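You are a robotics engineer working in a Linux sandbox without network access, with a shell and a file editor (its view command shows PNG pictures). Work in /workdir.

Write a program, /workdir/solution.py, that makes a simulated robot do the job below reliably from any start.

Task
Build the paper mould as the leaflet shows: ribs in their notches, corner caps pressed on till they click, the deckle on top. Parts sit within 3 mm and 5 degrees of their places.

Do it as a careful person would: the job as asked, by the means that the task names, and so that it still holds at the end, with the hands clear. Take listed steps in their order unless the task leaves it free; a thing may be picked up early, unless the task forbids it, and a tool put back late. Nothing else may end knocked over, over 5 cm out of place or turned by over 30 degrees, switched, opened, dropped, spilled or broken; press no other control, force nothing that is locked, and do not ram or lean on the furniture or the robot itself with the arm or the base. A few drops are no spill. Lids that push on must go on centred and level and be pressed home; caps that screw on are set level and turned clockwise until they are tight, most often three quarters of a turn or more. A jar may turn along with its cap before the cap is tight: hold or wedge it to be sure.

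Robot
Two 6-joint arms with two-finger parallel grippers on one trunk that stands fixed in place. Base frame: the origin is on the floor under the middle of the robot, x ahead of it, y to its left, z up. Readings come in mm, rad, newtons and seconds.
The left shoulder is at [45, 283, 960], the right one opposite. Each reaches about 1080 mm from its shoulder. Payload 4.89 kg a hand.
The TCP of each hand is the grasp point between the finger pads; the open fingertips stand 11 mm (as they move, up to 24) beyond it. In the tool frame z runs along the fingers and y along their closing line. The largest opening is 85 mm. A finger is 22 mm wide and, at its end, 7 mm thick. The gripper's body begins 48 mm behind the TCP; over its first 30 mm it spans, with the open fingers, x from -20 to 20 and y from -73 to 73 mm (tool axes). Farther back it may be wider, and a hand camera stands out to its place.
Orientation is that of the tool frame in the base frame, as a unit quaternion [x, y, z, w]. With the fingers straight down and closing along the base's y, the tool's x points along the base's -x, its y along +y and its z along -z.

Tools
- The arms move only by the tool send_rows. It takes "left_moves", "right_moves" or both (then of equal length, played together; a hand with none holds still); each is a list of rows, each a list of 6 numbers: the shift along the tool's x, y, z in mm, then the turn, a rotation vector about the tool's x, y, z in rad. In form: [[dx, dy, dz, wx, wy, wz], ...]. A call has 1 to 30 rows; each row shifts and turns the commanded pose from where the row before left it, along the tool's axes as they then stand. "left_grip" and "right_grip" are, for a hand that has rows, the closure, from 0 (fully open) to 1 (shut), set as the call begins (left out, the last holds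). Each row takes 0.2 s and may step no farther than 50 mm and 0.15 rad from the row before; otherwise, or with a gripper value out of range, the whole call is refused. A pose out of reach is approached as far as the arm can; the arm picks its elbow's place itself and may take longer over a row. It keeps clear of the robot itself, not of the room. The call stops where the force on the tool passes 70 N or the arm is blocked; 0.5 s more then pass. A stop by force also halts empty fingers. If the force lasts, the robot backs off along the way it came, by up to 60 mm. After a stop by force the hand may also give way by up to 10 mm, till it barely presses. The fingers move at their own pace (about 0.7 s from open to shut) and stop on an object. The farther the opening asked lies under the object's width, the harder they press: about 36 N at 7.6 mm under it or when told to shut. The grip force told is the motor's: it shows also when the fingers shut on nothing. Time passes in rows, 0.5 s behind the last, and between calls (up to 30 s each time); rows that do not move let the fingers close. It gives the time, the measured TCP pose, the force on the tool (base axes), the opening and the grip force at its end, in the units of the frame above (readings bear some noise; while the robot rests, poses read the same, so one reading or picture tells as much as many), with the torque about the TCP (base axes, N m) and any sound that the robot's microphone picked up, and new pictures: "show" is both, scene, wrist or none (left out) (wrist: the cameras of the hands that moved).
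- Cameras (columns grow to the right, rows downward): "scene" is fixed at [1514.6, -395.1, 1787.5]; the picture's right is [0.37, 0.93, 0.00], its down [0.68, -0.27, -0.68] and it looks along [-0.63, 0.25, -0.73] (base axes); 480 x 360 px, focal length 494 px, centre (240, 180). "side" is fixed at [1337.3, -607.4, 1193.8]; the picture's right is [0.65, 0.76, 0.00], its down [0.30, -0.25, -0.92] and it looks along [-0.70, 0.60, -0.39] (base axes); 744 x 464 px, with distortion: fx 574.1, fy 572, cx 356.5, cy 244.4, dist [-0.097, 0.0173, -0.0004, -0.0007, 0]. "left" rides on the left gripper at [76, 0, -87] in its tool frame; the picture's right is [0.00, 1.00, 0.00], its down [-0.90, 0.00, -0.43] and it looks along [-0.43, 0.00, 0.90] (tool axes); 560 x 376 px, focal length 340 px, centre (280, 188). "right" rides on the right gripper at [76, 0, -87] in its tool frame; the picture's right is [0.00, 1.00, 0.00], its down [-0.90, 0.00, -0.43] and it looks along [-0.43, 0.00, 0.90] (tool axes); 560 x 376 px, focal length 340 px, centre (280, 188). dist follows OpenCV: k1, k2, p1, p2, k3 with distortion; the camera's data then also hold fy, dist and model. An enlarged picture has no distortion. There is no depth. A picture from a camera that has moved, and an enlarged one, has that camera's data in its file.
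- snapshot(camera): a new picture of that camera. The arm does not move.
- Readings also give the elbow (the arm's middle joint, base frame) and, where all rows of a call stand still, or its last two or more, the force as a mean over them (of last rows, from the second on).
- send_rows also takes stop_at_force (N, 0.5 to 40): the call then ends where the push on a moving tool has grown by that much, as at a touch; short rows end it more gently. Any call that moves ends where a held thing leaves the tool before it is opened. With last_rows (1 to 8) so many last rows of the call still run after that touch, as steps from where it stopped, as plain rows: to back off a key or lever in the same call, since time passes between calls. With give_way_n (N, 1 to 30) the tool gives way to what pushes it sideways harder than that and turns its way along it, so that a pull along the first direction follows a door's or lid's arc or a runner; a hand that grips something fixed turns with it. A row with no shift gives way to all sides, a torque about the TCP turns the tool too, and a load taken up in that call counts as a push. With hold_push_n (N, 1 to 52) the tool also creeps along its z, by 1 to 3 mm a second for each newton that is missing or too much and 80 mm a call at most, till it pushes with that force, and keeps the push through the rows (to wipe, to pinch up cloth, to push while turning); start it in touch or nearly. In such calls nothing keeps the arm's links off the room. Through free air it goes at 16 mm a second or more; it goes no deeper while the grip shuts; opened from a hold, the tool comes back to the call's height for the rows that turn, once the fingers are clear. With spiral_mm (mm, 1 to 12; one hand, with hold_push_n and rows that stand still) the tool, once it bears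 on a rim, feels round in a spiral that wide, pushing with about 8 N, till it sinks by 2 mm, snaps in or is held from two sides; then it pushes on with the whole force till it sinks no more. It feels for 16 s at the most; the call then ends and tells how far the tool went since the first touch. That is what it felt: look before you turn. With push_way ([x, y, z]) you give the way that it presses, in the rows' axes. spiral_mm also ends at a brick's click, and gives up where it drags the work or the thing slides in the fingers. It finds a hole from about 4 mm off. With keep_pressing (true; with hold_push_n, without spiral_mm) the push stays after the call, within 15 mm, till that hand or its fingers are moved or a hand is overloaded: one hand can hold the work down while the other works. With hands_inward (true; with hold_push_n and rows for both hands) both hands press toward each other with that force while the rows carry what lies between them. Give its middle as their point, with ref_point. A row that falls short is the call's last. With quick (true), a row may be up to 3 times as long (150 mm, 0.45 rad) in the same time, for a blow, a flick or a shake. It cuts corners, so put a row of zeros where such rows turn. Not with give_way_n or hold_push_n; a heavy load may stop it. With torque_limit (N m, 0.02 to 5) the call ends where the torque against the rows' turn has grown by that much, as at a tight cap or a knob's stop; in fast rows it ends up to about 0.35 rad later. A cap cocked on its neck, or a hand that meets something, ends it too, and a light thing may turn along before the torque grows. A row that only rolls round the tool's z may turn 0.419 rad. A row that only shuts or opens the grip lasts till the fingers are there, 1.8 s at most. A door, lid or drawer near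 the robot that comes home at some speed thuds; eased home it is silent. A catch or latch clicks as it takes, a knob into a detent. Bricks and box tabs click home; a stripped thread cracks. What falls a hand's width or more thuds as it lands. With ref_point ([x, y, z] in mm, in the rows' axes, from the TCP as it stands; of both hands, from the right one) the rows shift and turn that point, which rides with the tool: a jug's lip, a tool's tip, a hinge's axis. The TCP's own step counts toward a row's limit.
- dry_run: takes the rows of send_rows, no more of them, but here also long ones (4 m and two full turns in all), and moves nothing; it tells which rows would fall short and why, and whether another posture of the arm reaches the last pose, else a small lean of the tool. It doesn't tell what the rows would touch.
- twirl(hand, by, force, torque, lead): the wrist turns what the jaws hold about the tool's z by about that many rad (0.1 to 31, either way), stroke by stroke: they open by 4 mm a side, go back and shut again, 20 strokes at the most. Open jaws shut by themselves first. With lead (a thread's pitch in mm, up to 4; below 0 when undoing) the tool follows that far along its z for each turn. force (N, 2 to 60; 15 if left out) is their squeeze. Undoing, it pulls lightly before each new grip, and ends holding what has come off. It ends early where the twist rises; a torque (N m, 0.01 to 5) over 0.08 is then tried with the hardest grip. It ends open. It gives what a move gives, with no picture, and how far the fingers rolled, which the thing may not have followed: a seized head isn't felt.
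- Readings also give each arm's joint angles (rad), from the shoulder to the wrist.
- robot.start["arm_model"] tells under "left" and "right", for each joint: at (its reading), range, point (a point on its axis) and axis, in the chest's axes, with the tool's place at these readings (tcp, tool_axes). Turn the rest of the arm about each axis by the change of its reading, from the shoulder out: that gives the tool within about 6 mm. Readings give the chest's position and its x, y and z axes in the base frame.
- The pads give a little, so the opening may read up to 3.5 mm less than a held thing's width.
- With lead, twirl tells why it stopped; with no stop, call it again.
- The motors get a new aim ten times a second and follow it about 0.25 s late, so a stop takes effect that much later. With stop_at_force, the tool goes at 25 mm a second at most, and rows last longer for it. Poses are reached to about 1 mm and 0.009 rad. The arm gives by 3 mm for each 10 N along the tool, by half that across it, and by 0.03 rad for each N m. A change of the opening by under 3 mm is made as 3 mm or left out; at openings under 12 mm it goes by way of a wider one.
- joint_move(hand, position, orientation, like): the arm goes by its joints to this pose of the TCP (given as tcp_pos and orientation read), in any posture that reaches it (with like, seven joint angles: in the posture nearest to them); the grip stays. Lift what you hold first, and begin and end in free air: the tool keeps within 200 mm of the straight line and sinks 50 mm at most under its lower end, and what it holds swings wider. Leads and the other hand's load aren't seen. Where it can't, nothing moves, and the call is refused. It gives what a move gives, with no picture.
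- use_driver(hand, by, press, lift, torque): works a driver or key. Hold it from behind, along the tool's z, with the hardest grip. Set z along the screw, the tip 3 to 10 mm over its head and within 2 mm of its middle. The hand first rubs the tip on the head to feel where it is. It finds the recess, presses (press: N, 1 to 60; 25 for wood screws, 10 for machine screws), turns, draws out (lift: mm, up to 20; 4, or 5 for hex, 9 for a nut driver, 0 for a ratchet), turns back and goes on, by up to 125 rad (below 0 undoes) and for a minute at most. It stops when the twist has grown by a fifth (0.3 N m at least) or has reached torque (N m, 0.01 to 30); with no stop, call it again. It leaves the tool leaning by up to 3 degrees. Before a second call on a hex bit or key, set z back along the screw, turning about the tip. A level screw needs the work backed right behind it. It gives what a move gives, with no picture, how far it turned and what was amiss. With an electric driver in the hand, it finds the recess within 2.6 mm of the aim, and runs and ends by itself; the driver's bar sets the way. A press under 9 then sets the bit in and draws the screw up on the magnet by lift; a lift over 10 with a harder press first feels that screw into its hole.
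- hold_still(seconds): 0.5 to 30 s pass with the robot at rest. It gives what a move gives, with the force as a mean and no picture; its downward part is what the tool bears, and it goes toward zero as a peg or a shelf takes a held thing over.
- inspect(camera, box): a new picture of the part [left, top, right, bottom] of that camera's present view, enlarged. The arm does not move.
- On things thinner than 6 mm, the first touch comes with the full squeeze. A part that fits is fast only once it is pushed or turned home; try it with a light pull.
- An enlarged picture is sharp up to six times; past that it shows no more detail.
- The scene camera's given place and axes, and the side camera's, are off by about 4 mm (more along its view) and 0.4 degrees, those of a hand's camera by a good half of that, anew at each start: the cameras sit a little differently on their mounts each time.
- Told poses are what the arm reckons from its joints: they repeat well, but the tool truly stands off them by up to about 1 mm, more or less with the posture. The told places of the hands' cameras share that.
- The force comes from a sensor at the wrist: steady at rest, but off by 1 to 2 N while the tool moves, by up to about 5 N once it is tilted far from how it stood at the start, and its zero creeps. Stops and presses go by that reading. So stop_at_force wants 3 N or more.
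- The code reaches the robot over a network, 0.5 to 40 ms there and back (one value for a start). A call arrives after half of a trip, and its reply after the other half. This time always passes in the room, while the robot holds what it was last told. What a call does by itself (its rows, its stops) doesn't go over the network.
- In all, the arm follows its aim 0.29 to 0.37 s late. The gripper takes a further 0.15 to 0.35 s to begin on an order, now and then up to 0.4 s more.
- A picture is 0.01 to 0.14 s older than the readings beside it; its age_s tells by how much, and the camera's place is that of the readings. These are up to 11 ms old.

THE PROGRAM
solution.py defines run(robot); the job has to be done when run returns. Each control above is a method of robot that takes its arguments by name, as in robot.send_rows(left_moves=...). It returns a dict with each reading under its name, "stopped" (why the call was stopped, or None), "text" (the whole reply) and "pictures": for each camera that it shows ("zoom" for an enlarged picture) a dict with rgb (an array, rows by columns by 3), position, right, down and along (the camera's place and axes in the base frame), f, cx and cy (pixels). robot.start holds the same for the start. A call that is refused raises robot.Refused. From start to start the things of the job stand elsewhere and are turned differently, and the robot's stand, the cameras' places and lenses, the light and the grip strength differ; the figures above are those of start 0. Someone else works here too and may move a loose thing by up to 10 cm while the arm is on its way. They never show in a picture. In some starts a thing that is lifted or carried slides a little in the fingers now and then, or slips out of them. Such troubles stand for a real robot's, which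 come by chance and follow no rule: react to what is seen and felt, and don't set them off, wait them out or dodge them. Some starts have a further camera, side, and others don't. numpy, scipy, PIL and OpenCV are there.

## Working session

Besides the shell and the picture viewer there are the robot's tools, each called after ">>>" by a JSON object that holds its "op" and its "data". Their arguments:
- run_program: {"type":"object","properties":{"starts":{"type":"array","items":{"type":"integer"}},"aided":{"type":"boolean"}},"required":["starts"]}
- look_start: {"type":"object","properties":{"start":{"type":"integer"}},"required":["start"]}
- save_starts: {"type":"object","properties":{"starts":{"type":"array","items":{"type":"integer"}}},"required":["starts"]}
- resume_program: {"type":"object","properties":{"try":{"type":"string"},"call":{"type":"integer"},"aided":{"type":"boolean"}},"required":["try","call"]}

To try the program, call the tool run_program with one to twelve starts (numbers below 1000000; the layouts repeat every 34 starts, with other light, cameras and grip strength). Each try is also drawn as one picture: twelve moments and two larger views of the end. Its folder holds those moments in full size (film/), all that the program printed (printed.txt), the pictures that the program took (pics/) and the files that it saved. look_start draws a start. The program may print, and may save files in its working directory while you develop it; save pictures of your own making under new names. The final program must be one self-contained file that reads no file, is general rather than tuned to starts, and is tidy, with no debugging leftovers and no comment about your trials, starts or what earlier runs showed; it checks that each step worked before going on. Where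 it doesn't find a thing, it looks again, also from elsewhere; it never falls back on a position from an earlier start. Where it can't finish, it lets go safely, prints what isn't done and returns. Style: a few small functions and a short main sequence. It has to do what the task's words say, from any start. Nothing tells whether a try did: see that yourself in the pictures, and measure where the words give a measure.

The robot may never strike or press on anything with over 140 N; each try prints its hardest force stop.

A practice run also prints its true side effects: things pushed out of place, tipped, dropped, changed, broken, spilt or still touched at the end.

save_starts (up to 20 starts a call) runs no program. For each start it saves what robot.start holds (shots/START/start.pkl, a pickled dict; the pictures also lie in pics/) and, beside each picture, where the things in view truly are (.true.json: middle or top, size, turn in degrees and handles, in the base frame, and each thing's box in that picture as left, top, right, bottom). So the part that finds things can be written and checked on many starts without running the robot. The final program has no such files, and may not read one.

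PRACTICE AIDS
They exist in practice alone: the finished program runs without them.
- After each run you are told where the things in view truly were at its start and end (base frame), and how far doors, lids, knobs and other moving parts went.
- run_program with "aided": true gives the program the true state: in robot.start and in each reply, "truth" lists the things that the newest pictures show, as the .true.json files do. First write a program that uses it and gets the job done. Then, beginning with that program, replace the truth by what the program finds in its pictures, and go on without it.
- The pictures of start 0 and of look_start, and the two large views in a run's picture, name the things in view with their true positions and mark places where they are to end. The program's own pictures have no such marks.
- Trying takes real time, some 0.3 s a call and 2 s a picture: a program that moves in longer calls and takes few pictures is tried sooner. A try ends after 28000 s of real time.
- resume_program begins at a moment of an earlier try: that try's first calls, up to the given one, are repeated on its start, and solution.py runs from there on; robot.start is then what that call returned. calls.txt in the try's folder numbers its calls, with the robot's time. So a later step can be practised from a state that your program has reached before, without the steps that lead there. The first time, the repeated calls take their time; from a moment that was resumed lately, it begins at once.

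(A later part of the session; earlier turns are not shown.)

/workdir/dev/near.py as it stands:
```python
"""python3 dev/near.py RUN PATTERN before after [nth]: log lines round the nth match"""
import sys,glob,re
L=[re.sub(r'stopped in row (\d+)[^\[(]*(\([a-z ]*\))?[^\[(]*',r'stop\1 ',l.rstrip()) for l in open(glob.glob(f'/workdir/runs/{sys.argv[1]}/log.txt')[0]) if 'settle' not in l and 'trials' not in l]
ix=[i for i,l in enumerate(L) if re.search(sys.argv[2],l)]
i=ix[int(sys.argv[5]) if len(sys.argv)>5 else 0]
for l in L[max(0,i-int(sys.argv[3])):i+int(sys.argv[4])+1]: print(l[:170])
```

```bash
cd /workdir; cat src/d_bench.py src/b_gfind.py
```

```text
# ---------------------------------------------------------------- the bench and what lies on it

KIT = ["side rail"] * 2 + ["end rail"] * 2 + ["rib"] * 4 + ["screen"] + ["cap"] * 4 + ["deckle"]
TABLE_HEIGHT, LEAFLET_HEIGHT, LEAFLET_SLOPE = 740.0, 265.0, 1.1
LEAFLET_BOXES = box(-225, 225, 0, 300, -150, 2)[None]
CALIBRATION_VIEWS = [(-1.9, 0, 230), (0, 0, 230), (1.9, 0, 230), (1.57, 0.45, 190), (0, 0.45, 190), (0, -0.1, 160)]


class Bench:
    """The robot and what it knows: mat, leaflet, free ground, loose parts and parts in place."""

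    def __init__(self, robot):
        self.robot, self.table, self.heard = robot, TABLE_HEIGHT, []
        self.arms = [Arm(self, side) for side in ("left", "right")]
        self.mat = self.leaflet = self.plan = self.ground = self.at_hand = None
        self.loose, self.built, self.setbacks, self.dice = [], {}, 0, np.random.default_rng(0)

    @property
    def parts(self):
        return self.loose + list(self.built.values())

    @property
    def site(self):
        """The ground that the frame will cover."""
        return Thing("screen", self.mat.pose)

    @property
    def loose_screen(self):
        return next((part for part in self.loose if part.kind == "screen"), None)

    def nearest_arm(self, point):
        return min(self.arms, key=lambda arm: np.linalg.norm(arm.base - point))

    def send(self, paths, **options):
        """Plays lists of poses on one or both arms; gives the reason if the call was stopped."""
        reply = self.robot.send_rows(**{arm.side + "_moves": arm.rows(p) for arm, p in paths.items()}, **options)
        for arm in self.arms:
            arm.read(reply)
        stopped = reply["stopped"] or ("out of reach" if "out of reach" in reply["text"] else None)
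        for arm, poses in paths.items():
            arm.aim = arm.pose if stopped else poses[-1]
        self.heard.append(str(reply.get("heard")))
        return stopped

    def clicked(self):
        return "snap" in "".join(self.heard)

    def whim(self, count):
        """Random extra costs that grow with the step's setbacks, so that a failed choice is not just repeated."""
        return (self.dice.random(count) + self.dice.random()) * max(0, self.setbacks - 1) * 2

    def leaflet_gap(self, points):
        """Distance to the leaflet; till that is found, to the height of its top."""
        if self.leaflet is None:
            return points[..., 2] - self.table - LEAFLET_HEIGHT
        return box_distance(apply(np.linalg.inv(self.leaflet @ turned(x=LEAFLET_SLOPE)), points), LEAFLET_BOXES)

    def look_at(self, arm, point, distance, towards=UP):
        """A view of the point, in a list that is empty if the arm cannot get one."""
        pose, cost = arm.outlook(point, distance, towards)
        if np.isinf(cost):
            return []
        arm.travel(pose)
        return [arm.view()]

    def sweep(self, xs, ys, distance):
        """Views down on a grid of table points: the first row by the left arm, the last by the right."""
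        views = []
        for arm, y in zip((self.arms[0], self.arms[1]), ys):
            for x in xs:
                views += self.look_at(arm, np.array([x, y, self.table]), distance)
        return views

    def find_workplace(self):
        """Finds the mat and the leaflet from high above; gives the views."""
        for arm in self.arms:
            arm.rise(self.table + 370 - arm.aim[2, 3], 45.0)
        views = []
        for xs, ys in (((330, 560, 790, 1000), (170, -160)), ((440, 670, 900), (300, -30))):
            views += self.sweep(xs, ys, 460)
            for arm in self.arms:
                pixels = np.vstack([view.rgb.reshape(-1, 3)[::7] for view in views if view.arm is arm])
                arm.table_blue = np.median(pixels[warmth(pixels / 150) < np.percentile(warmth(pixels / 150), 12)], 0)
            plan, mat = Plan(views, (680, 100, self.table), (450, 420)), Thing("mat", None)
            green, table = plan.field(is_mat), plan.field(is_table)
            score, x, y, yaw = plan.matches(outline_pattern(mat.shape.solid), mat.radius,
                                            green + 0.3 * plan.field(is_part), 1 - green, 1)[0]
            sheet = plan.matches(leaflet_pattern, 270, plan.field(is_paper), table, 1, 1.2)[0]
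            DEBUG("workplace", score, x, y, yaw, sheet)
            if score > 0.35 and sheet[0] > 0.12:
                mat.pose = lying(x, y, self.table, yaw)
                self.mat, self.leaflet = mat, lying(*sheet[1:3], self.table, sheet[3])
                return views
        raise Trouble("the mat and the leaflet were not found")

    def calibrate_cameras(self, overview):
        """Looks at the mat from several ways, to learn its place and how the cameras truly sit."""
        views = []
        for arm in self.arms[::-1]:
            way = self.mat.place - arm.base
            for yaw, pitch, height in CALIBRATION_VIEWS:
                for back in (0, 60, 120):
                    pose = (lying(*self.mat.place - back * unit(way * [1, 1, 0]), np.arctan2(way[1], way[0]) + yaw)
                            @ shifted(z=height) @ FINGERS_DOWN @ turned(y=pitch))
                    if arm.can_take([pose], 15)[0]:
                        arm.travel(pose)
                        views.append(arm.view())
                        break
        fitting = calibrate([self.mat], views + best_views(self.mat, overview, 4))
        DEBUG("calibration", fitting, self.mat.pose, [step_between(arm.told_mount, arm.mount) for arm in self.arms])
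        if fitting < 0.4:
            raise Trouble("the cameras could not be set on the mat")
        self.mat.pose, self.table = levelled(self.mat.pose), self.mat.place[2]
        return views

    def search_views(self, near):
        """Ever further sets of views: round a point, if one is given, then of the whole table."""
        if near is not None:
            yield [view for x, y in ((-70, -60), (70, -60), (70, 60), (-70, 60))
                   for view in self.look_at(self.nearest_arm(near), np.r_[near[:2] + (x, y), self.table], 280)]
        for xs, ys, distance in (((-260, -20, 220, 400), (90, -150), 400), ((-330, -170, 0, 170, 330), (40, -200), 300),
                                 ((-250, -80, 90, 260), (160, -80), 300)):
            yield self.sweep(self.mat.place[0] + xs, self.mat.place[1] + ys, distance)

    def find_missing_parts(self, views=(), near=None):
        """Looks for the parts whose places are not known, till all are found."""
        seen = []
        for more in itertools.chain([views], self.search_views(near)):
            seen += more
            if seen:
                plan = Plan(seen, (*self.mat.place[:2] + (40, 20), self.table + 8), (500, 340))
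                self.loose += find_parts(self.missing(), plan, seen, self.parts, self.table)
                self.plan = self.plan or plan
            if not self.missing():
                break
        DEBUG("loose", self.loose, self.missing())

    def side_views(self, thing):
        """Slanting views of a thing from both its sides, with enlarged ones of a cap."""
        views = []
        for side in (-1, 1):
            towards = np.cos(0.5) * UP + side * np.sin(0.5) * levelled(thing.pose)[:3, 1]
            sight = thing.place + 8 * UP, 215 + thing.radius / 2, towards
            arm = min(self.arms, key=lambda arm: arm.outlook(*sight)[1] + 0.2 * arm.parked)
            for view in self.look_at(arm, *sight):
                views += [view, arm.view(sight[0], 3.0)] if thing.kind == "cap" else [view]
        return views

    def find_lost_part(self, kind, near):
        """Looks round a point for a part that may have fallen: from above, then from its sides."""
        views, others = next(self.search_views(near)), self.parts + [self.mat]
        fitting, part = find_fallen(kind, near, views, others, self.table) if views else (0, None)
        for doubt in (1.0, 0.75):
            if part and fitting <= doubt:
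                views += self.side_views(part)
                fitting, part = find_fallen(kind, part.place, views, others, self.table)
        DEBUG("lost", fitting, part and part.roll, part and part.pose, views)
        if fitting > 0.5:
            self.loose.append(part)

    def missing(self):
        kinds = list(KIT)
        for part in self.parts:
            kinds.remove(part.kind)
        return kinds

    def map_ground(self):
        """Notes, for each cell of the plan, how far the bare table reaches round it."""
        bare = self.plan.field(is_table) > 0.5
        for thing in self.parts + [self.mat]:
            off = thing.plan_distance(self.plan.points)
            if thing.kind != "screen":
                bare |= off < 7
        bare = cv2.morphologyEx(np.uint8(bare), cv2.MORPH_CLOSE, np.ones((3, 3), np.uint8))
        self.ground = Plan.CELL * cv2.distanceTransform(np.pad(bare, 1), cv2.DIST_L2, 3)[1:-1, 1:-1]

    def room_at(self, points):
        cells = np.rint((points[..., :2] - self.plan.points[0, 0, :2]) / Plan.CELL).astype(int)
        cells = np.clip(cells, 0, np.array(self.ground.shape[::-1]) - 1)
        return self.ground[cells[..., 1], cells[..., 0]]

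    def label_contrast(self, rail):
        """How much more brass the middle of the rail's outer face looks than the rest of it."""
        label = apply(rail.pose, [[x, -11.8, z] for x in range(-22, 23, 2) for z in range(6, 17, 2)])
        wood = apply(rail.pose, [[s * x, -11.2, z] for s in (-1, 1) for x in range(34, 60, 2) for z in range(6, 17, 2)])
        for lean, arm in itertools.product((0.7, 0.45), sorted(self.arms, key=lambda a: np.linalg.norm(a.base - rail.place))):
            towards = np.cos(lean) * UP - np.sin(lean) * rail.pose[:3, 1]
            for view in self.look_at(arm, rail.place + 11 * UP, 240, towards):
                search([rail], [view], self.parts, 3.0)
                fit([rail], [view], self.parts, LYING_SPREAD)
                view, shades = arm.view(rail.place + 11 * UP, 2.5), []
                for points in (label, wood):
                    shown = view.shows(points, [part for part in self.parts if part is not rail])
                    if shown.mean() > 0.3 and unit(rail.place - view.camera[:3, 3]) @ rail.pose[:3, 1] > 0.25:
                        red, green, blue = (view.colours(view.project(points[shown]))[:, 0] / arm.table_blue).T
                        shades.append(np.median((green - blue) / (red + green + blue + 0.05)))
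                DEBUG("label", shades, view)
                if len(shades) == 2:
                    return shades[0] - shades[1]
        return None

    def labelled_rail(self):
        rails = [part for part in self.loose if part.kind == "side rail"]
        contrasts = [self.label_contrast(rail) for rail in rails]
        known = [c for c in contrasts if c is not None]
        if not known:
            raise Trouble("the side rails' outer faces could not be seen")
        return rails[int(np.argmax([0.06 if c is None else c for c in contrasts]))]


def calibrate(things, views, others=(), reaches=(12, 9, 7, 5, 3, 2, 1.5, 1, 1)):
    """Adjusts the cameras' mounts together with the poses of these level things."""
    arms = list(dict.fromkeys(view.arm for view in views))
    spread = np.concatenate([[3, 3, 3, 0.006, 0.006, 0.006]] * len(arms) + [[9, 9, 5, 0.001, 0.001, 0.1]] * len(things))
    edges = edges_in(things, views, others)
    starts = [arm.told_mount for arm in arms] + [thing.pose for thing in things]
    for reach in reaches:
        poses = [arm.mount for arm in arms] + [thing.pose for thing in things]
        lhs = np.diag(1 / spread ** 2)
        rhs = -lhs @ np.concatenate([step_between(a, b) for a, b in zip(starts, poses)])
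        for e in edges:
            e.measure(reach)
            offset, weight = e.equations()
            effect = np.zeros((len(offset), len(poses), 6))
            effect[:, arms.index(e.view.arm)] = e.by_mount
            effect[:, len(arms) + things.index(e.thing)] = e.by_pose
            effect = effect.reshape(len(offset), -1)
            lhs += 0.6 * effect.T * weight @ effect
            rhs += 0.6 * effect.T * weight @ offset
        steps = np.linalg.solve(lhs, rhs).reshape(-1, 6)
        for arm, step in zip(arms, steps):
            arm.mount = arm.mount @ stepped(step)
        for thing, step in zip(things, steps[len(arms):]):
            thing.pose = thing.pose @ stepped(step)
    return support(edges)


# ---------------------------------------------------------------- finding things on the table

def warmth(colours):
    return (colours[..., 0] - colours[..., 2]) / (colours[..., 0] + colours[..., 2] + 0.15)


def ramp(values, low, high):
    return np.clip((values - low) / (high - low), 0, 1)


def is_table(colours):
    return ramp(warmth(colours), 0.09, 0.04) * ramp(colours[..., 1], 0.4, 0.6)


def is_mat(colours):
    return ramp(colours[..., 1], 0.85, 0.7) * ramp(warmth(colours), 0.22, 0.16)


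def is_paper(colours):
    return ramp(colours[..., 0], 1.1, 1.3) * ramp(warmth(colours), 0.08, 0.12) * ramp(warmth(colours), 0.28, 0.24)


def is_part(colours):
    """Wood, copper and brass, and the glints on them."""
    return np.maximum(ramp(warmth(colours), 0.14, 0.26), ramp(colours[..., 0], 1.25, 1.4) * ramp(warmth(colours), 0.06, 0.1))


def is_brass_spot(colours):
    """Cells of a plan that are yellower than what lies round them."""
    yellow = np.uint8(255 * ramp((colours[..., 1] - colours[..., 2]) / (colours[..., 1] + colours[..., 2] + 0.05), 0, 1))
    return ramp(yellow / 255 - cv2.medianBlur(yellow, 15) / 255, 0.03, 0.1)


class Plan:
    """A level slice of the room, coloured from several views (1, 1, 1 is the table's blue)."""

    CELL = 2.0

    def __init__(self, views, centre, half):
        x, y = np.meshgrid(*[np.arange(c - h, c + h, self.CELL) for c, h in zip(centre, half)])
        self.points = np.dstack([x, y, np.full_like(x, centre[2])])
        self.layers = []
        for view in views:
            pixels = view.project(self.points)
            seen = view.inside(pixels)
            seen[seen] = ~view.behind_fingers(self.points[seen], 4.0)
            self.layers.append((view, seen, view.colours(pixels) / view.arm.table_blue))

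    def blank(self, things):
        """Takes the cells that these things hide out of each view."""
        for view, seen, _ in self.layers if things else ():
            hidden = np.zeros(view.rgb.shape[:2], np.uint8)
            for thing in things:
                for b in thing.shape.solid + [[-1.5], [1.5]]:
                    corners = apply(thing.pose, list(itertools.product(*b.T)))
                    if apply(np.linalg.inv(view.camera), corners)[:, 2].min() > 30:
                        cv2.fillConvexPoly(hidden, cv2.convexHull(np.int32(np.rint(view.project(corners)))), 1)
            column, row = np.rint(view.project(self.points[seen])).astype(int).T
            seen[seen] = hidden[row, column] == 0

    def field(self, test):
        """How well each cell passes the colour test in most of the views that show it."""
        values = np.sort([np.where(seen, test(colours), 2) for _, seen, colours in self.layers], axis=0)
        rank = ((values < 2).sum(0) * 0.3).astype(int)
        return np.float32(np.take_along_axis(values, rank[None], 0)[0] % 2)

    def unseen(self):
        return ~np.any([seen for _, seen, _ in self.layers], axis=0)

    def matches(self, pattern, radius, inner, outer, count, sweep=np.pi):
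        """The best places (score, x, y, yaw) for a pattern, which tells where each field should be high."""
        size = int((radius + 10) / self.CELL)
        cells = np.dstack(np.meshgrid(*[np.arange(-size, size + 1) * self.CELL] * 2))
        turns = np.linspace(-sweep / 2, sweep / 2, max(1, int(sweep * radius / 5)), endpoint=False)
        best, turn, found = np.zeros_like(inner), np.zeros_like(inner), []
        for yaw in turns:
            under, around = (cv2.filter2D(field, -1, k / k.sum(), borderType=cv2.BORDER_CONSTANT)
                             for field, k in zip((inner, outer), np.float32(pattern(cells @ turned(z=yaw)[:2, :2]))))
            turn[under * around ** 2 > best] = yaw
            best = np.maximum(best, under * around ** 2)
        for _ in range(count):
            at = np.unravel_index(best.argmax(), best.shape)
            found.append((best[at], *self.points[at][:2], turn[at]))
            local = (self.points - self.points[at]) @ turned(z=turn[at])[:3, :2]
            best[np.hypot(local[..., 0] / (10 + radius), local[..., 1] / 10) < 1] = 0
        return found


def outline_pattern(boxes):
    def pattern(cells):
        off = box_distance(cells, boxes[:, :, :2])
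        ends = 1 + 2 * (np.abs(cells[..., 0]) > boxes[:, 1, 0].max() - 8)
        return ramp(off, 0, -2) * ends, ramp(off, 1, 3) * ramp(off, 9, 7) * ends
    return pattern


def leaflet_pattern(cells):
    """Paper along the leaflet's lower edge, with table before it and beside it."""
    x, y = np.abs(cells[..., 0]), cells[..., 1]
    return (x < 210) & (y > 0) & (y < 24), ((x < 210) & (y < 0) & (y > -8)) | ((x > 220) & (x < 270) & (y > 0) & (y < 24))


LYING_SPREAD = [3, 3, 1.0, 0.03, 0.008, 0.05]


def best_views(thing, views, count=3):
    """The views that show the thing nearest and most fully."""
    points = thing.outline
    shown = [(view.inside(view.project(points), 6) & ~view.behind_fingers(points)).mean() for view in views]
    worth = [share ** 2 * view.f / np.linalg.norm(view.camera[:3, 3] - thing.place) for share, view in zip(shown, views)]
    return [views[i] for i in np.argsort(worth)[::-1][:count] if shown[i] > 0.3]


def recognise(kind, pose, views, others):
    """Fits a part of this kind at about this pose, either way round; gives its support and the part."""
    trials = []
    for flip in (0, np.pi) if kind == "side rail" else (0,):
        thing = Thing(kind, pose @ turned(z=flip))
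        chosen = best_views(thing, views)
        search([thing], chosen, others, 3.0, (0, 1) if kind == "cap" else (0, 1, 5))
        trials.append((fit([thing], chosen, others, LYING_SPREAD, (2, 1.5, 1, 0.6)), thing))
    return max(trials, key=lambda trial: trial[0])


def find_parts(kinds, plan, views, known, table):
    """Looks in the plan for one part of each listed kind, the largest first."""
    found = []
    plan.blank(known)
    for kind in [kind for kind in SHAPES if kind in kinds]:
        seen = plan.field(is_part)
        off = np.min([thing.plan_distance(plan.points) for thing in known + found] + [seen + 99], axis=0)
        warm, free = np.float32(seen * (off > 2)), np.float32(np.maximum(1 - seen, off < 4))
        shape, wanted = SHAPES[kind], kinds.count(kind)
        places = plan.matches(outline_pattern(shape.solid), np.linalg.norm(shape.half), warm, free,
                              wanted + (8 if kind == "cap" else 3), 0 if kind == "cap" else np.pi)
        height = table + (REST_HEIGHT if kind == "screen" else 0.7)
        trials = [(score, *recognise(kind, lying(x, y, height, yaw), views, known + found))
                  for score, x, y, yaw in places if score > 0.45]
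        DEBUG('trials', kind, trials)
        trials = sorted([t for t in trials if t[0] * t[1] > 0.42], key=lambda t: -t[0] * t[1])
        new = [thing for _, _, thing in trials[:wanted]]
        plan.blank(new)
        found += new
    return found


# The ways in which a part can come to lie: quarter turns about x, and half turns about the upright.
LIES = {"side rail": list(itertools.product((0, 1, 3), (0, 1))), "end rail": [(0, 0), (1, 0), (1, 1), (2, 0)],
        "rib": [(0, 0), (1, 0)], "deckle": [(0, 0)], "cap": [(0, 0)] + [(3, k / 6) for k in range(12)]}
LEANING_SPREAD = [5, 5, 4, 0.15, 0.08, 0.05]


def resting_pose(thing, others, table):
    """How the thing would come to rest if it were let down on to the table and the other things."""
    level = levelled(thing.pose)
    under = np.vstack([np.mgrid[x0 + 2:x1 - 1:3, y0 + 2:y1 - 1:3, z:z + 1].reshape(3, -1).T
                       for (x0, y0, z), (x1, y1, _) in thing.shape.solid])
    floor = np.maximum(np.max([other.top_at(apply(level, under)) for other in others], axis=0), table) - under[:, 2]
    slopes = np.array(list(itertools.product(np.linspace(-0.6, 0.6, 121) if thing.kind != "cap" else [0],
                                             np.linspace(-0.3, 0.3, 31) if thing.kind == "deckle" else [0])))
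    heights = (floor - slopes @ under[:, :2].T).max(1) + 0.01 * np.abs(slopes).sum(1)
    pitch, roll = np.arctan(slopes[heights.argmin()])
    return shifted(z=heights.min() - level[2, 3]) @ level @ turned(x=roll, y=-pitch)


def recognise_fallen(kind, x, y, yaw, views, others, table):
    """Fits a part near this place in all the ways it can lie; gives the support and the part for each."""
    for roll, turn in LIES[kind]:
        thing = Thing(kind, lying(x, y, table, yaw + turn * np.pi), roll)
        chosen = best_views(thing, views, 4)
        for reach in (9.0 if kind != "cap" else 5.0, 3.0):
            thing.pose = resting_pose(thing, others, table)
            search([thing], chosen, others, reach)
        if thing.place[2] < table + 3.5 or kind == "cap":
            yield fit([thing], chosen, others, LYING_SPREAD[:5] + [3 / thing.radius], (2.5, 2, 1.5, 1, 0.6)), thing
            continue
        for twist in (0,) if kind == "deckle" else (0, -0.4, 0.4):
            leaning = thing.at(thing.pose @ shifted(z=thing.height / 2) @ turned(x=twist) @ shifted(z=-thing.height / 2))
            search([leaning], chosen, others, 6.0, (1, 2, 4))
            fit([leaning], chosen, others, LEANING_SPREAD, (3, 2.5, 2))
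            yield fit([leaning], chosen, others, LEANING_SPREAD, (2, 1.5, 1, 0.6)), leaning


def find_fallen(kind, near, views, others, table):
    """The likeliest part of this kind round a point, however it lies and on whatever, with its support."""
    shape, small = SHAPES[kind].rolled(int(kind == "rib")), kind == "cap"
    screens = [other for other in others if other.kind == "screen" and small]
    known = [other for other in others if other.kind == kind
             or other.kind != "mat" and all(screen.plan_distance(other.place) > 0 for screen in screens)]
    places = []
    for height in (6, 18, 32):
        plan = Plan(views, (*near[:2], table + height), (280, 280))
        plan.blank(known)
        warm = plan.field(is_brass_spot if small else is_part)
        places += plan.matches(outline_pattern(shape.solid), np.linalg.norm(shape.half),
                               warm + np.float32(0.35 * plan.unseen()), 1 - warm, 2, 0 if small else np.pi)
    trials = [(score ** 2 * fitting, fitting, thing) for score, *place in sorted(places, reverse=True)[:4] if score > 0.4
              for fitting, thing in recognise_fallen(kind, *place, views, others, table)]
    DEBUG("fallen", [tuple(round(v, 2) for v in place[:3]) for place in sorted(places, reverse=True)[:4]], " ".join(f"{t[2].roll}:{t[1]:.2f}" for t in sorted(trials, key=lambda t: -t[0])[:6]))
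    return max(trials, key=lambda trial: trial[0], default=(0, 0, None))[1:]
```

```bash
cd /workdir; python3 dev/near.py 026_start22 'DROP' 2 40 | cut -c1-260; ls runs/026_start22 runs/026_start22/film; cat dev/rv.py
```

```text
#414 refit <cap [328.1 -46.9 740.4] -0.0> 1.00 v414
#418 gripped <cap [328.1 -46.9 740.4] -0.0> 12.80 [-0.31 -0.05 0.35|1 -4 -1.7]
#422 DROP <cap [328.1 -46.9 740.4] -0.0> P[473.4 -33.7 805.9][-22.9 -34.    7. ]
#424 TROUBLE injected drop: the held thing left the tool
#425 put back P[459.  -25.4 826.1][179.9  40.5 149.9] 0.00 v425
#432 frame 1.00 [-0.04 0.39 -0.61|3 3 0.0] (v430 v431 v432)
#441 fallen ((0.84 455.43 -53.71) (0.79 453.43 -53.71) (0.74 389.43 92.29) (0.71 479.43 84.29)) 3:0.50 3:0.48 3:0.52 0:0.40 3:0.39 3:0.38
#447 fallen ((0.90 455.11 -55.21) (0.80 455.11 -55.21) (0.78 461.11 126.79) (0.76 389.11 92.79)) 3:0.50 3:0.50 0:0.48 3:0.47 3:0.44 3:0.50
#453 fallen ((0.91 453.88 -53.86) (0.85 461.88 126.14) (0.82 453.88 -53.86) (0.75 479.88 86.14)) 0:0.50 3:0.46 3:0.46 3:0.42 0:0.50 3:0.39
#453 lost 0.50 0 P[455.2 -56.2 739.9][  2.2   0.5 -12. ] (v435 v437 v439 v441 v443 v444 v446 v447 v449 v450 v452 v453)
#461 loose (<deckle [944.  132.6 740.9] -25.5> <cap [288.2  55.8 740.6] -0.0> <cap [ 224.5 -151.5  740.5] 0.0>) ()
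#461 STEP cap 3
#461 fit in <cap [288.2  55.8 740.6] -0.0> right P[-0.  -0.  26.5][-180.    0. -150.]
#463 refit <cap [287.4  55.3 740.5] 0.0> 1.00 v463
#467 gripped <cap [287.4  55.3 740.5] 0.0> 12.80 [-0.70 0.29 -0.26|-0 0 -2.2]
#470 held <cap [745.5   2.5 822.8] 0.1> (0.90 0.90) [0.47 0.52 -0.00|1 -2 -0.0] (v470)
#470 frame 0.92 [-0.71 -0.83 0.87|-2 -4 -2.5] (v470)
#473 held <cap [743.7   0.9 792.1] 0.3> (0.95 0.95) [-0.22 -0.15 0.33|-2 2 -0.0] (v472 v473)
#473 frame 0.95 [0.12 0.11 -0.31|1 1 1.9] (v472 v473)
#473 pin 0.74 [0.16 -0.05 0.00|-0 -0 0.0]
#473 align 0 [0.94 0.05 -0.00|0 0 -4.6] 2.70
#476 held <cap [744.7   1.3 790.8] 0.2> (0.96 0.96) [-0.07 -0.05 0.15|0 -1 0.0] (v475 v476)
#476 frame 0.98 [-0.48 -0.04 0.06|0 0 -0.0] (v475 v476)
#476 pin 0.72 [0.19 -0.01 0.00|-0 0 0.0]
#476 align 1 [-0.30 -0.36 -0.00|0 0 -2.7] 1.03
#477 lowered 1.87 [-0.9 -0.2  1.5] [0.31 0.65 1.87|0 -3 2.7]
#483 touch [0.09 -0.55 -0.74|1 -2 1.6] [-0.7  0.1  1.5]
#484 SOUND heard: snap
#484 pressed 25 [0.23 0.01 1.60|0 -8 0.0] [-3.  -2.  24.5] snap
#489 frame 0.96 [1.10 0.44 -0.34|-0 -1 0.2] (v488 v489)
#489   single <cap [745.9   1.7 766.9] 0.2> 1.00
#489 placed <cap [745.9   1.7 766.9] 0.2> True 0.49 (v488 v489)
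#489 STEP cap 4
#489 fit in <cap [ 224.5 -151.5  740.5] 0.0> right P[-0.  -0.  26.5][-180.    0. -150.]
#491 refit <cap [ 223.7 -155.2  740.5] 0.0> 0.18 v491
#491 TROUBLE the cap is no longer where it was
#492 put back P[ 224.9 -149.   830.6][-179.8    0.  -150.2] 85.20 v492
#499 frame 0.97 [-0.50 0.23 0.36|-1 2 0.2] (v497 v498 v499)
#507 fallen ((0.35 -22.34 -421.20) (0.35 -22.34 -421.20) (0.35 -22.34 -421.20) (0.35 -42.34 -421.20))
#507 lost 0 None None (v501 v503 v505 v507)
#573 loose (<deckle [944.  132.6 740.9] -25.5>) (cap)
#573 STEP cap 4
#631 loose (<deckle [944.  132.6 740.9] -25.5>) (cap)
runs/026_start22:
calls.txt
film
film.png
log.txt
pics
printed.txt
rec.pkl
solution.py

runs/026_start22/film:
00_0s.png
01_51s.png
02_95s.png
03_158s.png
04_248s.png
05_387s.png
06_537s.png
07_740s.png
08_915s.png
09_1134s.png
10_1334s.png
11_1623s.png
"""python3 dev/rv.py RUN ids [cols scale]: draws recorded views with the model overlaid"""
from dbg import *
S.DEBUG=lambda *a:None
class A: pass
def rec(run):
    return pickle.load(open(glob.glob(f'/workdir/runs/{run}*/rec.pkl')[0],'rb'))
def pic(log,i):
    p=dict(list(log[i][2]['pictures'].values())[0]); p['rgb']=cv2.imdecode(p['rgb'],1); return p
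def view(log,dump,i):
    for tag,vs,things in dump[::-1]:
        for id,side,tool,gap,mount in vs:
            if id==i:
                a=A(); a.pose,a.gap,a.mount,a.side=tool,gap,mount,side
                return S.View(pic(log,i),a),[S.Thing(*t) for t in things],tag
    return None,None,None
if __name__=='__main__':
    log,dump=rec(sys.argv[1]); ims=[]; lab=[]
    for i in eval(sys.argv[2]+','):
        v,T,tag=view(log,dump,abs(i))
        ims.append(pic(log,abs(i))['rgb'] if v is None or i<0 else draw(v,T,T)); lab.append(f'{i} {tag}')
    mont(ims,cols=int(sys.argv[3]) if len(sys.argv)>3 else 3,scale=float(sys.argv[4]) if len(sys.argv)>4 else 1,labels=lab)
```

```bash
cd /workdir; python3 dev/near.py 026_start38 'DROP' 2 50 | cut -c1-260
```

```text
#59 gripped <end rail [702.6 -77.3 742.8] -4.0> 22.00 [-0.22 0.62 -0.89|4 2 -2.3]
#62 STOPPED stop1 
#63 DROP <end rail [702.6 -77.3 742.8] -4.0> P[ 627.6 -134.2  790.7][-33.4  -0.   -3.7]
#65 TROUBLE injected drop: the held thing left the tool
#66 put back P[ 629.  -116.6  817. ][-146.6   -0.1  176.3] 0.00 v66
#78 fallen ((0.62 627.76 -146.09) (0.62 627.76 -144.09) (0.56 627.76 -148.09) (0.39 613.76 -138.09)) 0:0.56 1:0.54 1:0.53 0:0.54 1:0.53 1:0.52
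#82 fallen ((0.62 626.75 -144.11) (0.61 624.75 -148.11) (0.54 626.75 -148.11) (0.41 600.75 -138.11)) 1:0.45 1:0.44 1:0.42 1:0.41 0:0.41 2:0.41
#86 fallen ((0.64 627.95 -144.79) (0.59 625.95 -148.79) (0.57 627.95 -144.79) (0.41 567.95 -418.79)) 2:0.43 1:0.43 1:0.36 1:0.41 1:0.41 0:0.40
#86 lost 0.43 2 P[ 622.  -157.2  759.4][-3.4  0.3 -0.5] (v72 v74 v76 v78 v80 v82 v84 v86)
#152 loose (<screen [419.9  56.  756.3] 2.9> <deckle [940.6  46.1 740.8] -1.3> <side rail [ 693.1 -255.1  740.1] 0.7> <side rail [688.4  55.6 742.2] -135.7> <end rail [ 6
#152 STEP labelled side rail
#156 label (0.05 0.05) v156
#160 label (0.17 0.09) v160
#160 fit in <side rail [688.7  55.6 742.6] -135.6> left P[-0.  0. 31.][180.   0. 180.]
#162 refit <side rail [688.6  55.9 743. ] -135.8> 0.87 v162
#166 gripped <side rail [688.6  55.9 743. ] -135.8> 22.00 [-0.39 -0.01 -0.58|-8 -1 1.0]
#169 held <side rail [699.7 -99.2 797.3] 0.3> (0.86 0.89) [0.03 0.07 -0.31|-0 5 -0.4] (v169)
#172 held <side rail [699.7 -99.8 750.3] 0.3> (0.96 0.96) [-0.06 -0.04 0.07|-2 -3 -0.5] (v171 v172)
#172 align 0 [-0.23 0.78 -0.00|0 0 -4.9] 2.51
#176 held <side rail [699.4 -99.1 750.7] -0.0> (0.93 0.93) [0.01 -0.04 0.05|-2 -1 0.1] (v175 v176)
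#176 align 2 [0.09 0.08 -0.00|0 0 0.2] 0.22
#177 lowered 1.82 [-1.2 -0.3  0.7] [-0.37 -0.16 1.82|-8 -0 -0.6]
#184   single <side rail [699.4 -98.8 742.4] 0.0> 0.89
#184 placed <side rail [699.4 -98.8 742.4] 0.0> True 0.29 (v182 v183 v184)
#184 STEP plain side rail
#184 fit in <side rail [ 693.7 -255.   739.8] 0.9> right P[-0.  0. 31.][180.   0. 180.]
#187 refit <side rail [ 692.7 -254.5  740.2] 0.8> 0.98 v187
#191 gripped <side rail [ 692.7 -254.5  740.2] 0.8> 22.00 [-0.60 -0.16 -0.11|-4 -4 -1.9]
#194 held <side rail [700.9  38.9 798.5] 179.6> (0.97 0.97) [-0.37 0.35 0.06|-0 1 -2.3] (v194)
#194 frame 0.91 [1.63 0.28 -0.36|0 0 0.4] (v194)
#197 held <side rail [702.6  39.3 751.6] 180.0> (0.98 0.98) [0.00 -0.04 0.02|-1 -1 0.0] (v196 v197)
#197 frame 0.84 [-0.71 0.04 0.31|1 -1 8.6] (v196 v197)
#197 align 0 [2.91 -0.31 -0.00|0 0 9.8] 7.28
#200 held <side rail [699.9  39.6 751.7] -179.6> (0.98 0.98) [0.00 -0.03 0.01|-1 -0 0.0] (v199 v200)
#200 frame 0.81 [0.09 -0.23 -0.00|-0 0 -2.6] (v199 v200)
#200 align 1 [-0.05 0.27 -0.00|0 0 -0.4] 0.62
#201 lowered 0.23 [-1.1  0.4  0.9] [0.30 -0.39 0.23|-3 -0 -0.7]
#208 frame 0.85 [-0.86 0.16 0.73|1 -5 -0.5] (v206 v207 v208)
#208   single <side rail [700.3 -98.5 742.9] 0.1> 0.92
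#208   single <side rail [698.7  39.9 743.1] -179.6> 0.93
#208 placed <side rail [698.7  39.9 743.1] -179.6> True 1.56 (v206 v207 v208)
#208 STEP end rail 1
#208 fit in <end rail [ 625.5 -163.8  740.2] -1.2> right P[-0.  0. 31.][180.   0. 180.]
#210 refit <end rail [ 624.5 -168.   740.7] -0.4> 0.52 v210
#213 TROUBLE the fingers met something on the way to the end rail
#214 put back P[ 624.5 -168.2  785.2][179.9   0.1 179.5] 32.00 v214
#221   single <side rail [698.1  40.4 743.1] -179.6> 0.92
#221   single <side rail [699.6 -97.9 742.9] 0.1> 0.92
#221 frame 0.93 [-0.01 0.01 -0.20|-2 3 0.0] (v219 v220 v221)
#229 fallen ((0.57 624.46 -163.95) (0.53 624.46 -163.95) (0.47 624.46 -167.95) (0.40 626.46 -149.95)) 0:0.76 0:0.76 1:0.60 1:0.60 0:0.76 1:0.60
#233 fallen ((0.57 624.88 -164.31) (0.52 624.88 -164.31) (0.46 624.88 -168.31) (0.41 626.88 -150.31)) 0:0.75 0:0.75 1:0.59 1:0.55 0:0.74 1:0.59
#237 fallen ((0.58 622.84 -164.18) (0.48 624.84 -164.18) (0.47 624.84 -168.18) (0.39 626.84 -150.18)) 0:0.75 1:0.57 0:0.75 0:0.75 2:0.48 1:0.43
#237 lost 0.75 0 P[ 624.8 -168.   739.7][ 1.7  0.1 -0.5] (v223 v225 v227 v229 v231 v233 v235 v237)
```

```bash
cd /workdir; python3 dev/rv.py 026_start22 '-435,-437,-444,-447,-450,-453,-455,-457,-459,-461,-491,-501' 3 0.9
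```

```text
(no output)
```

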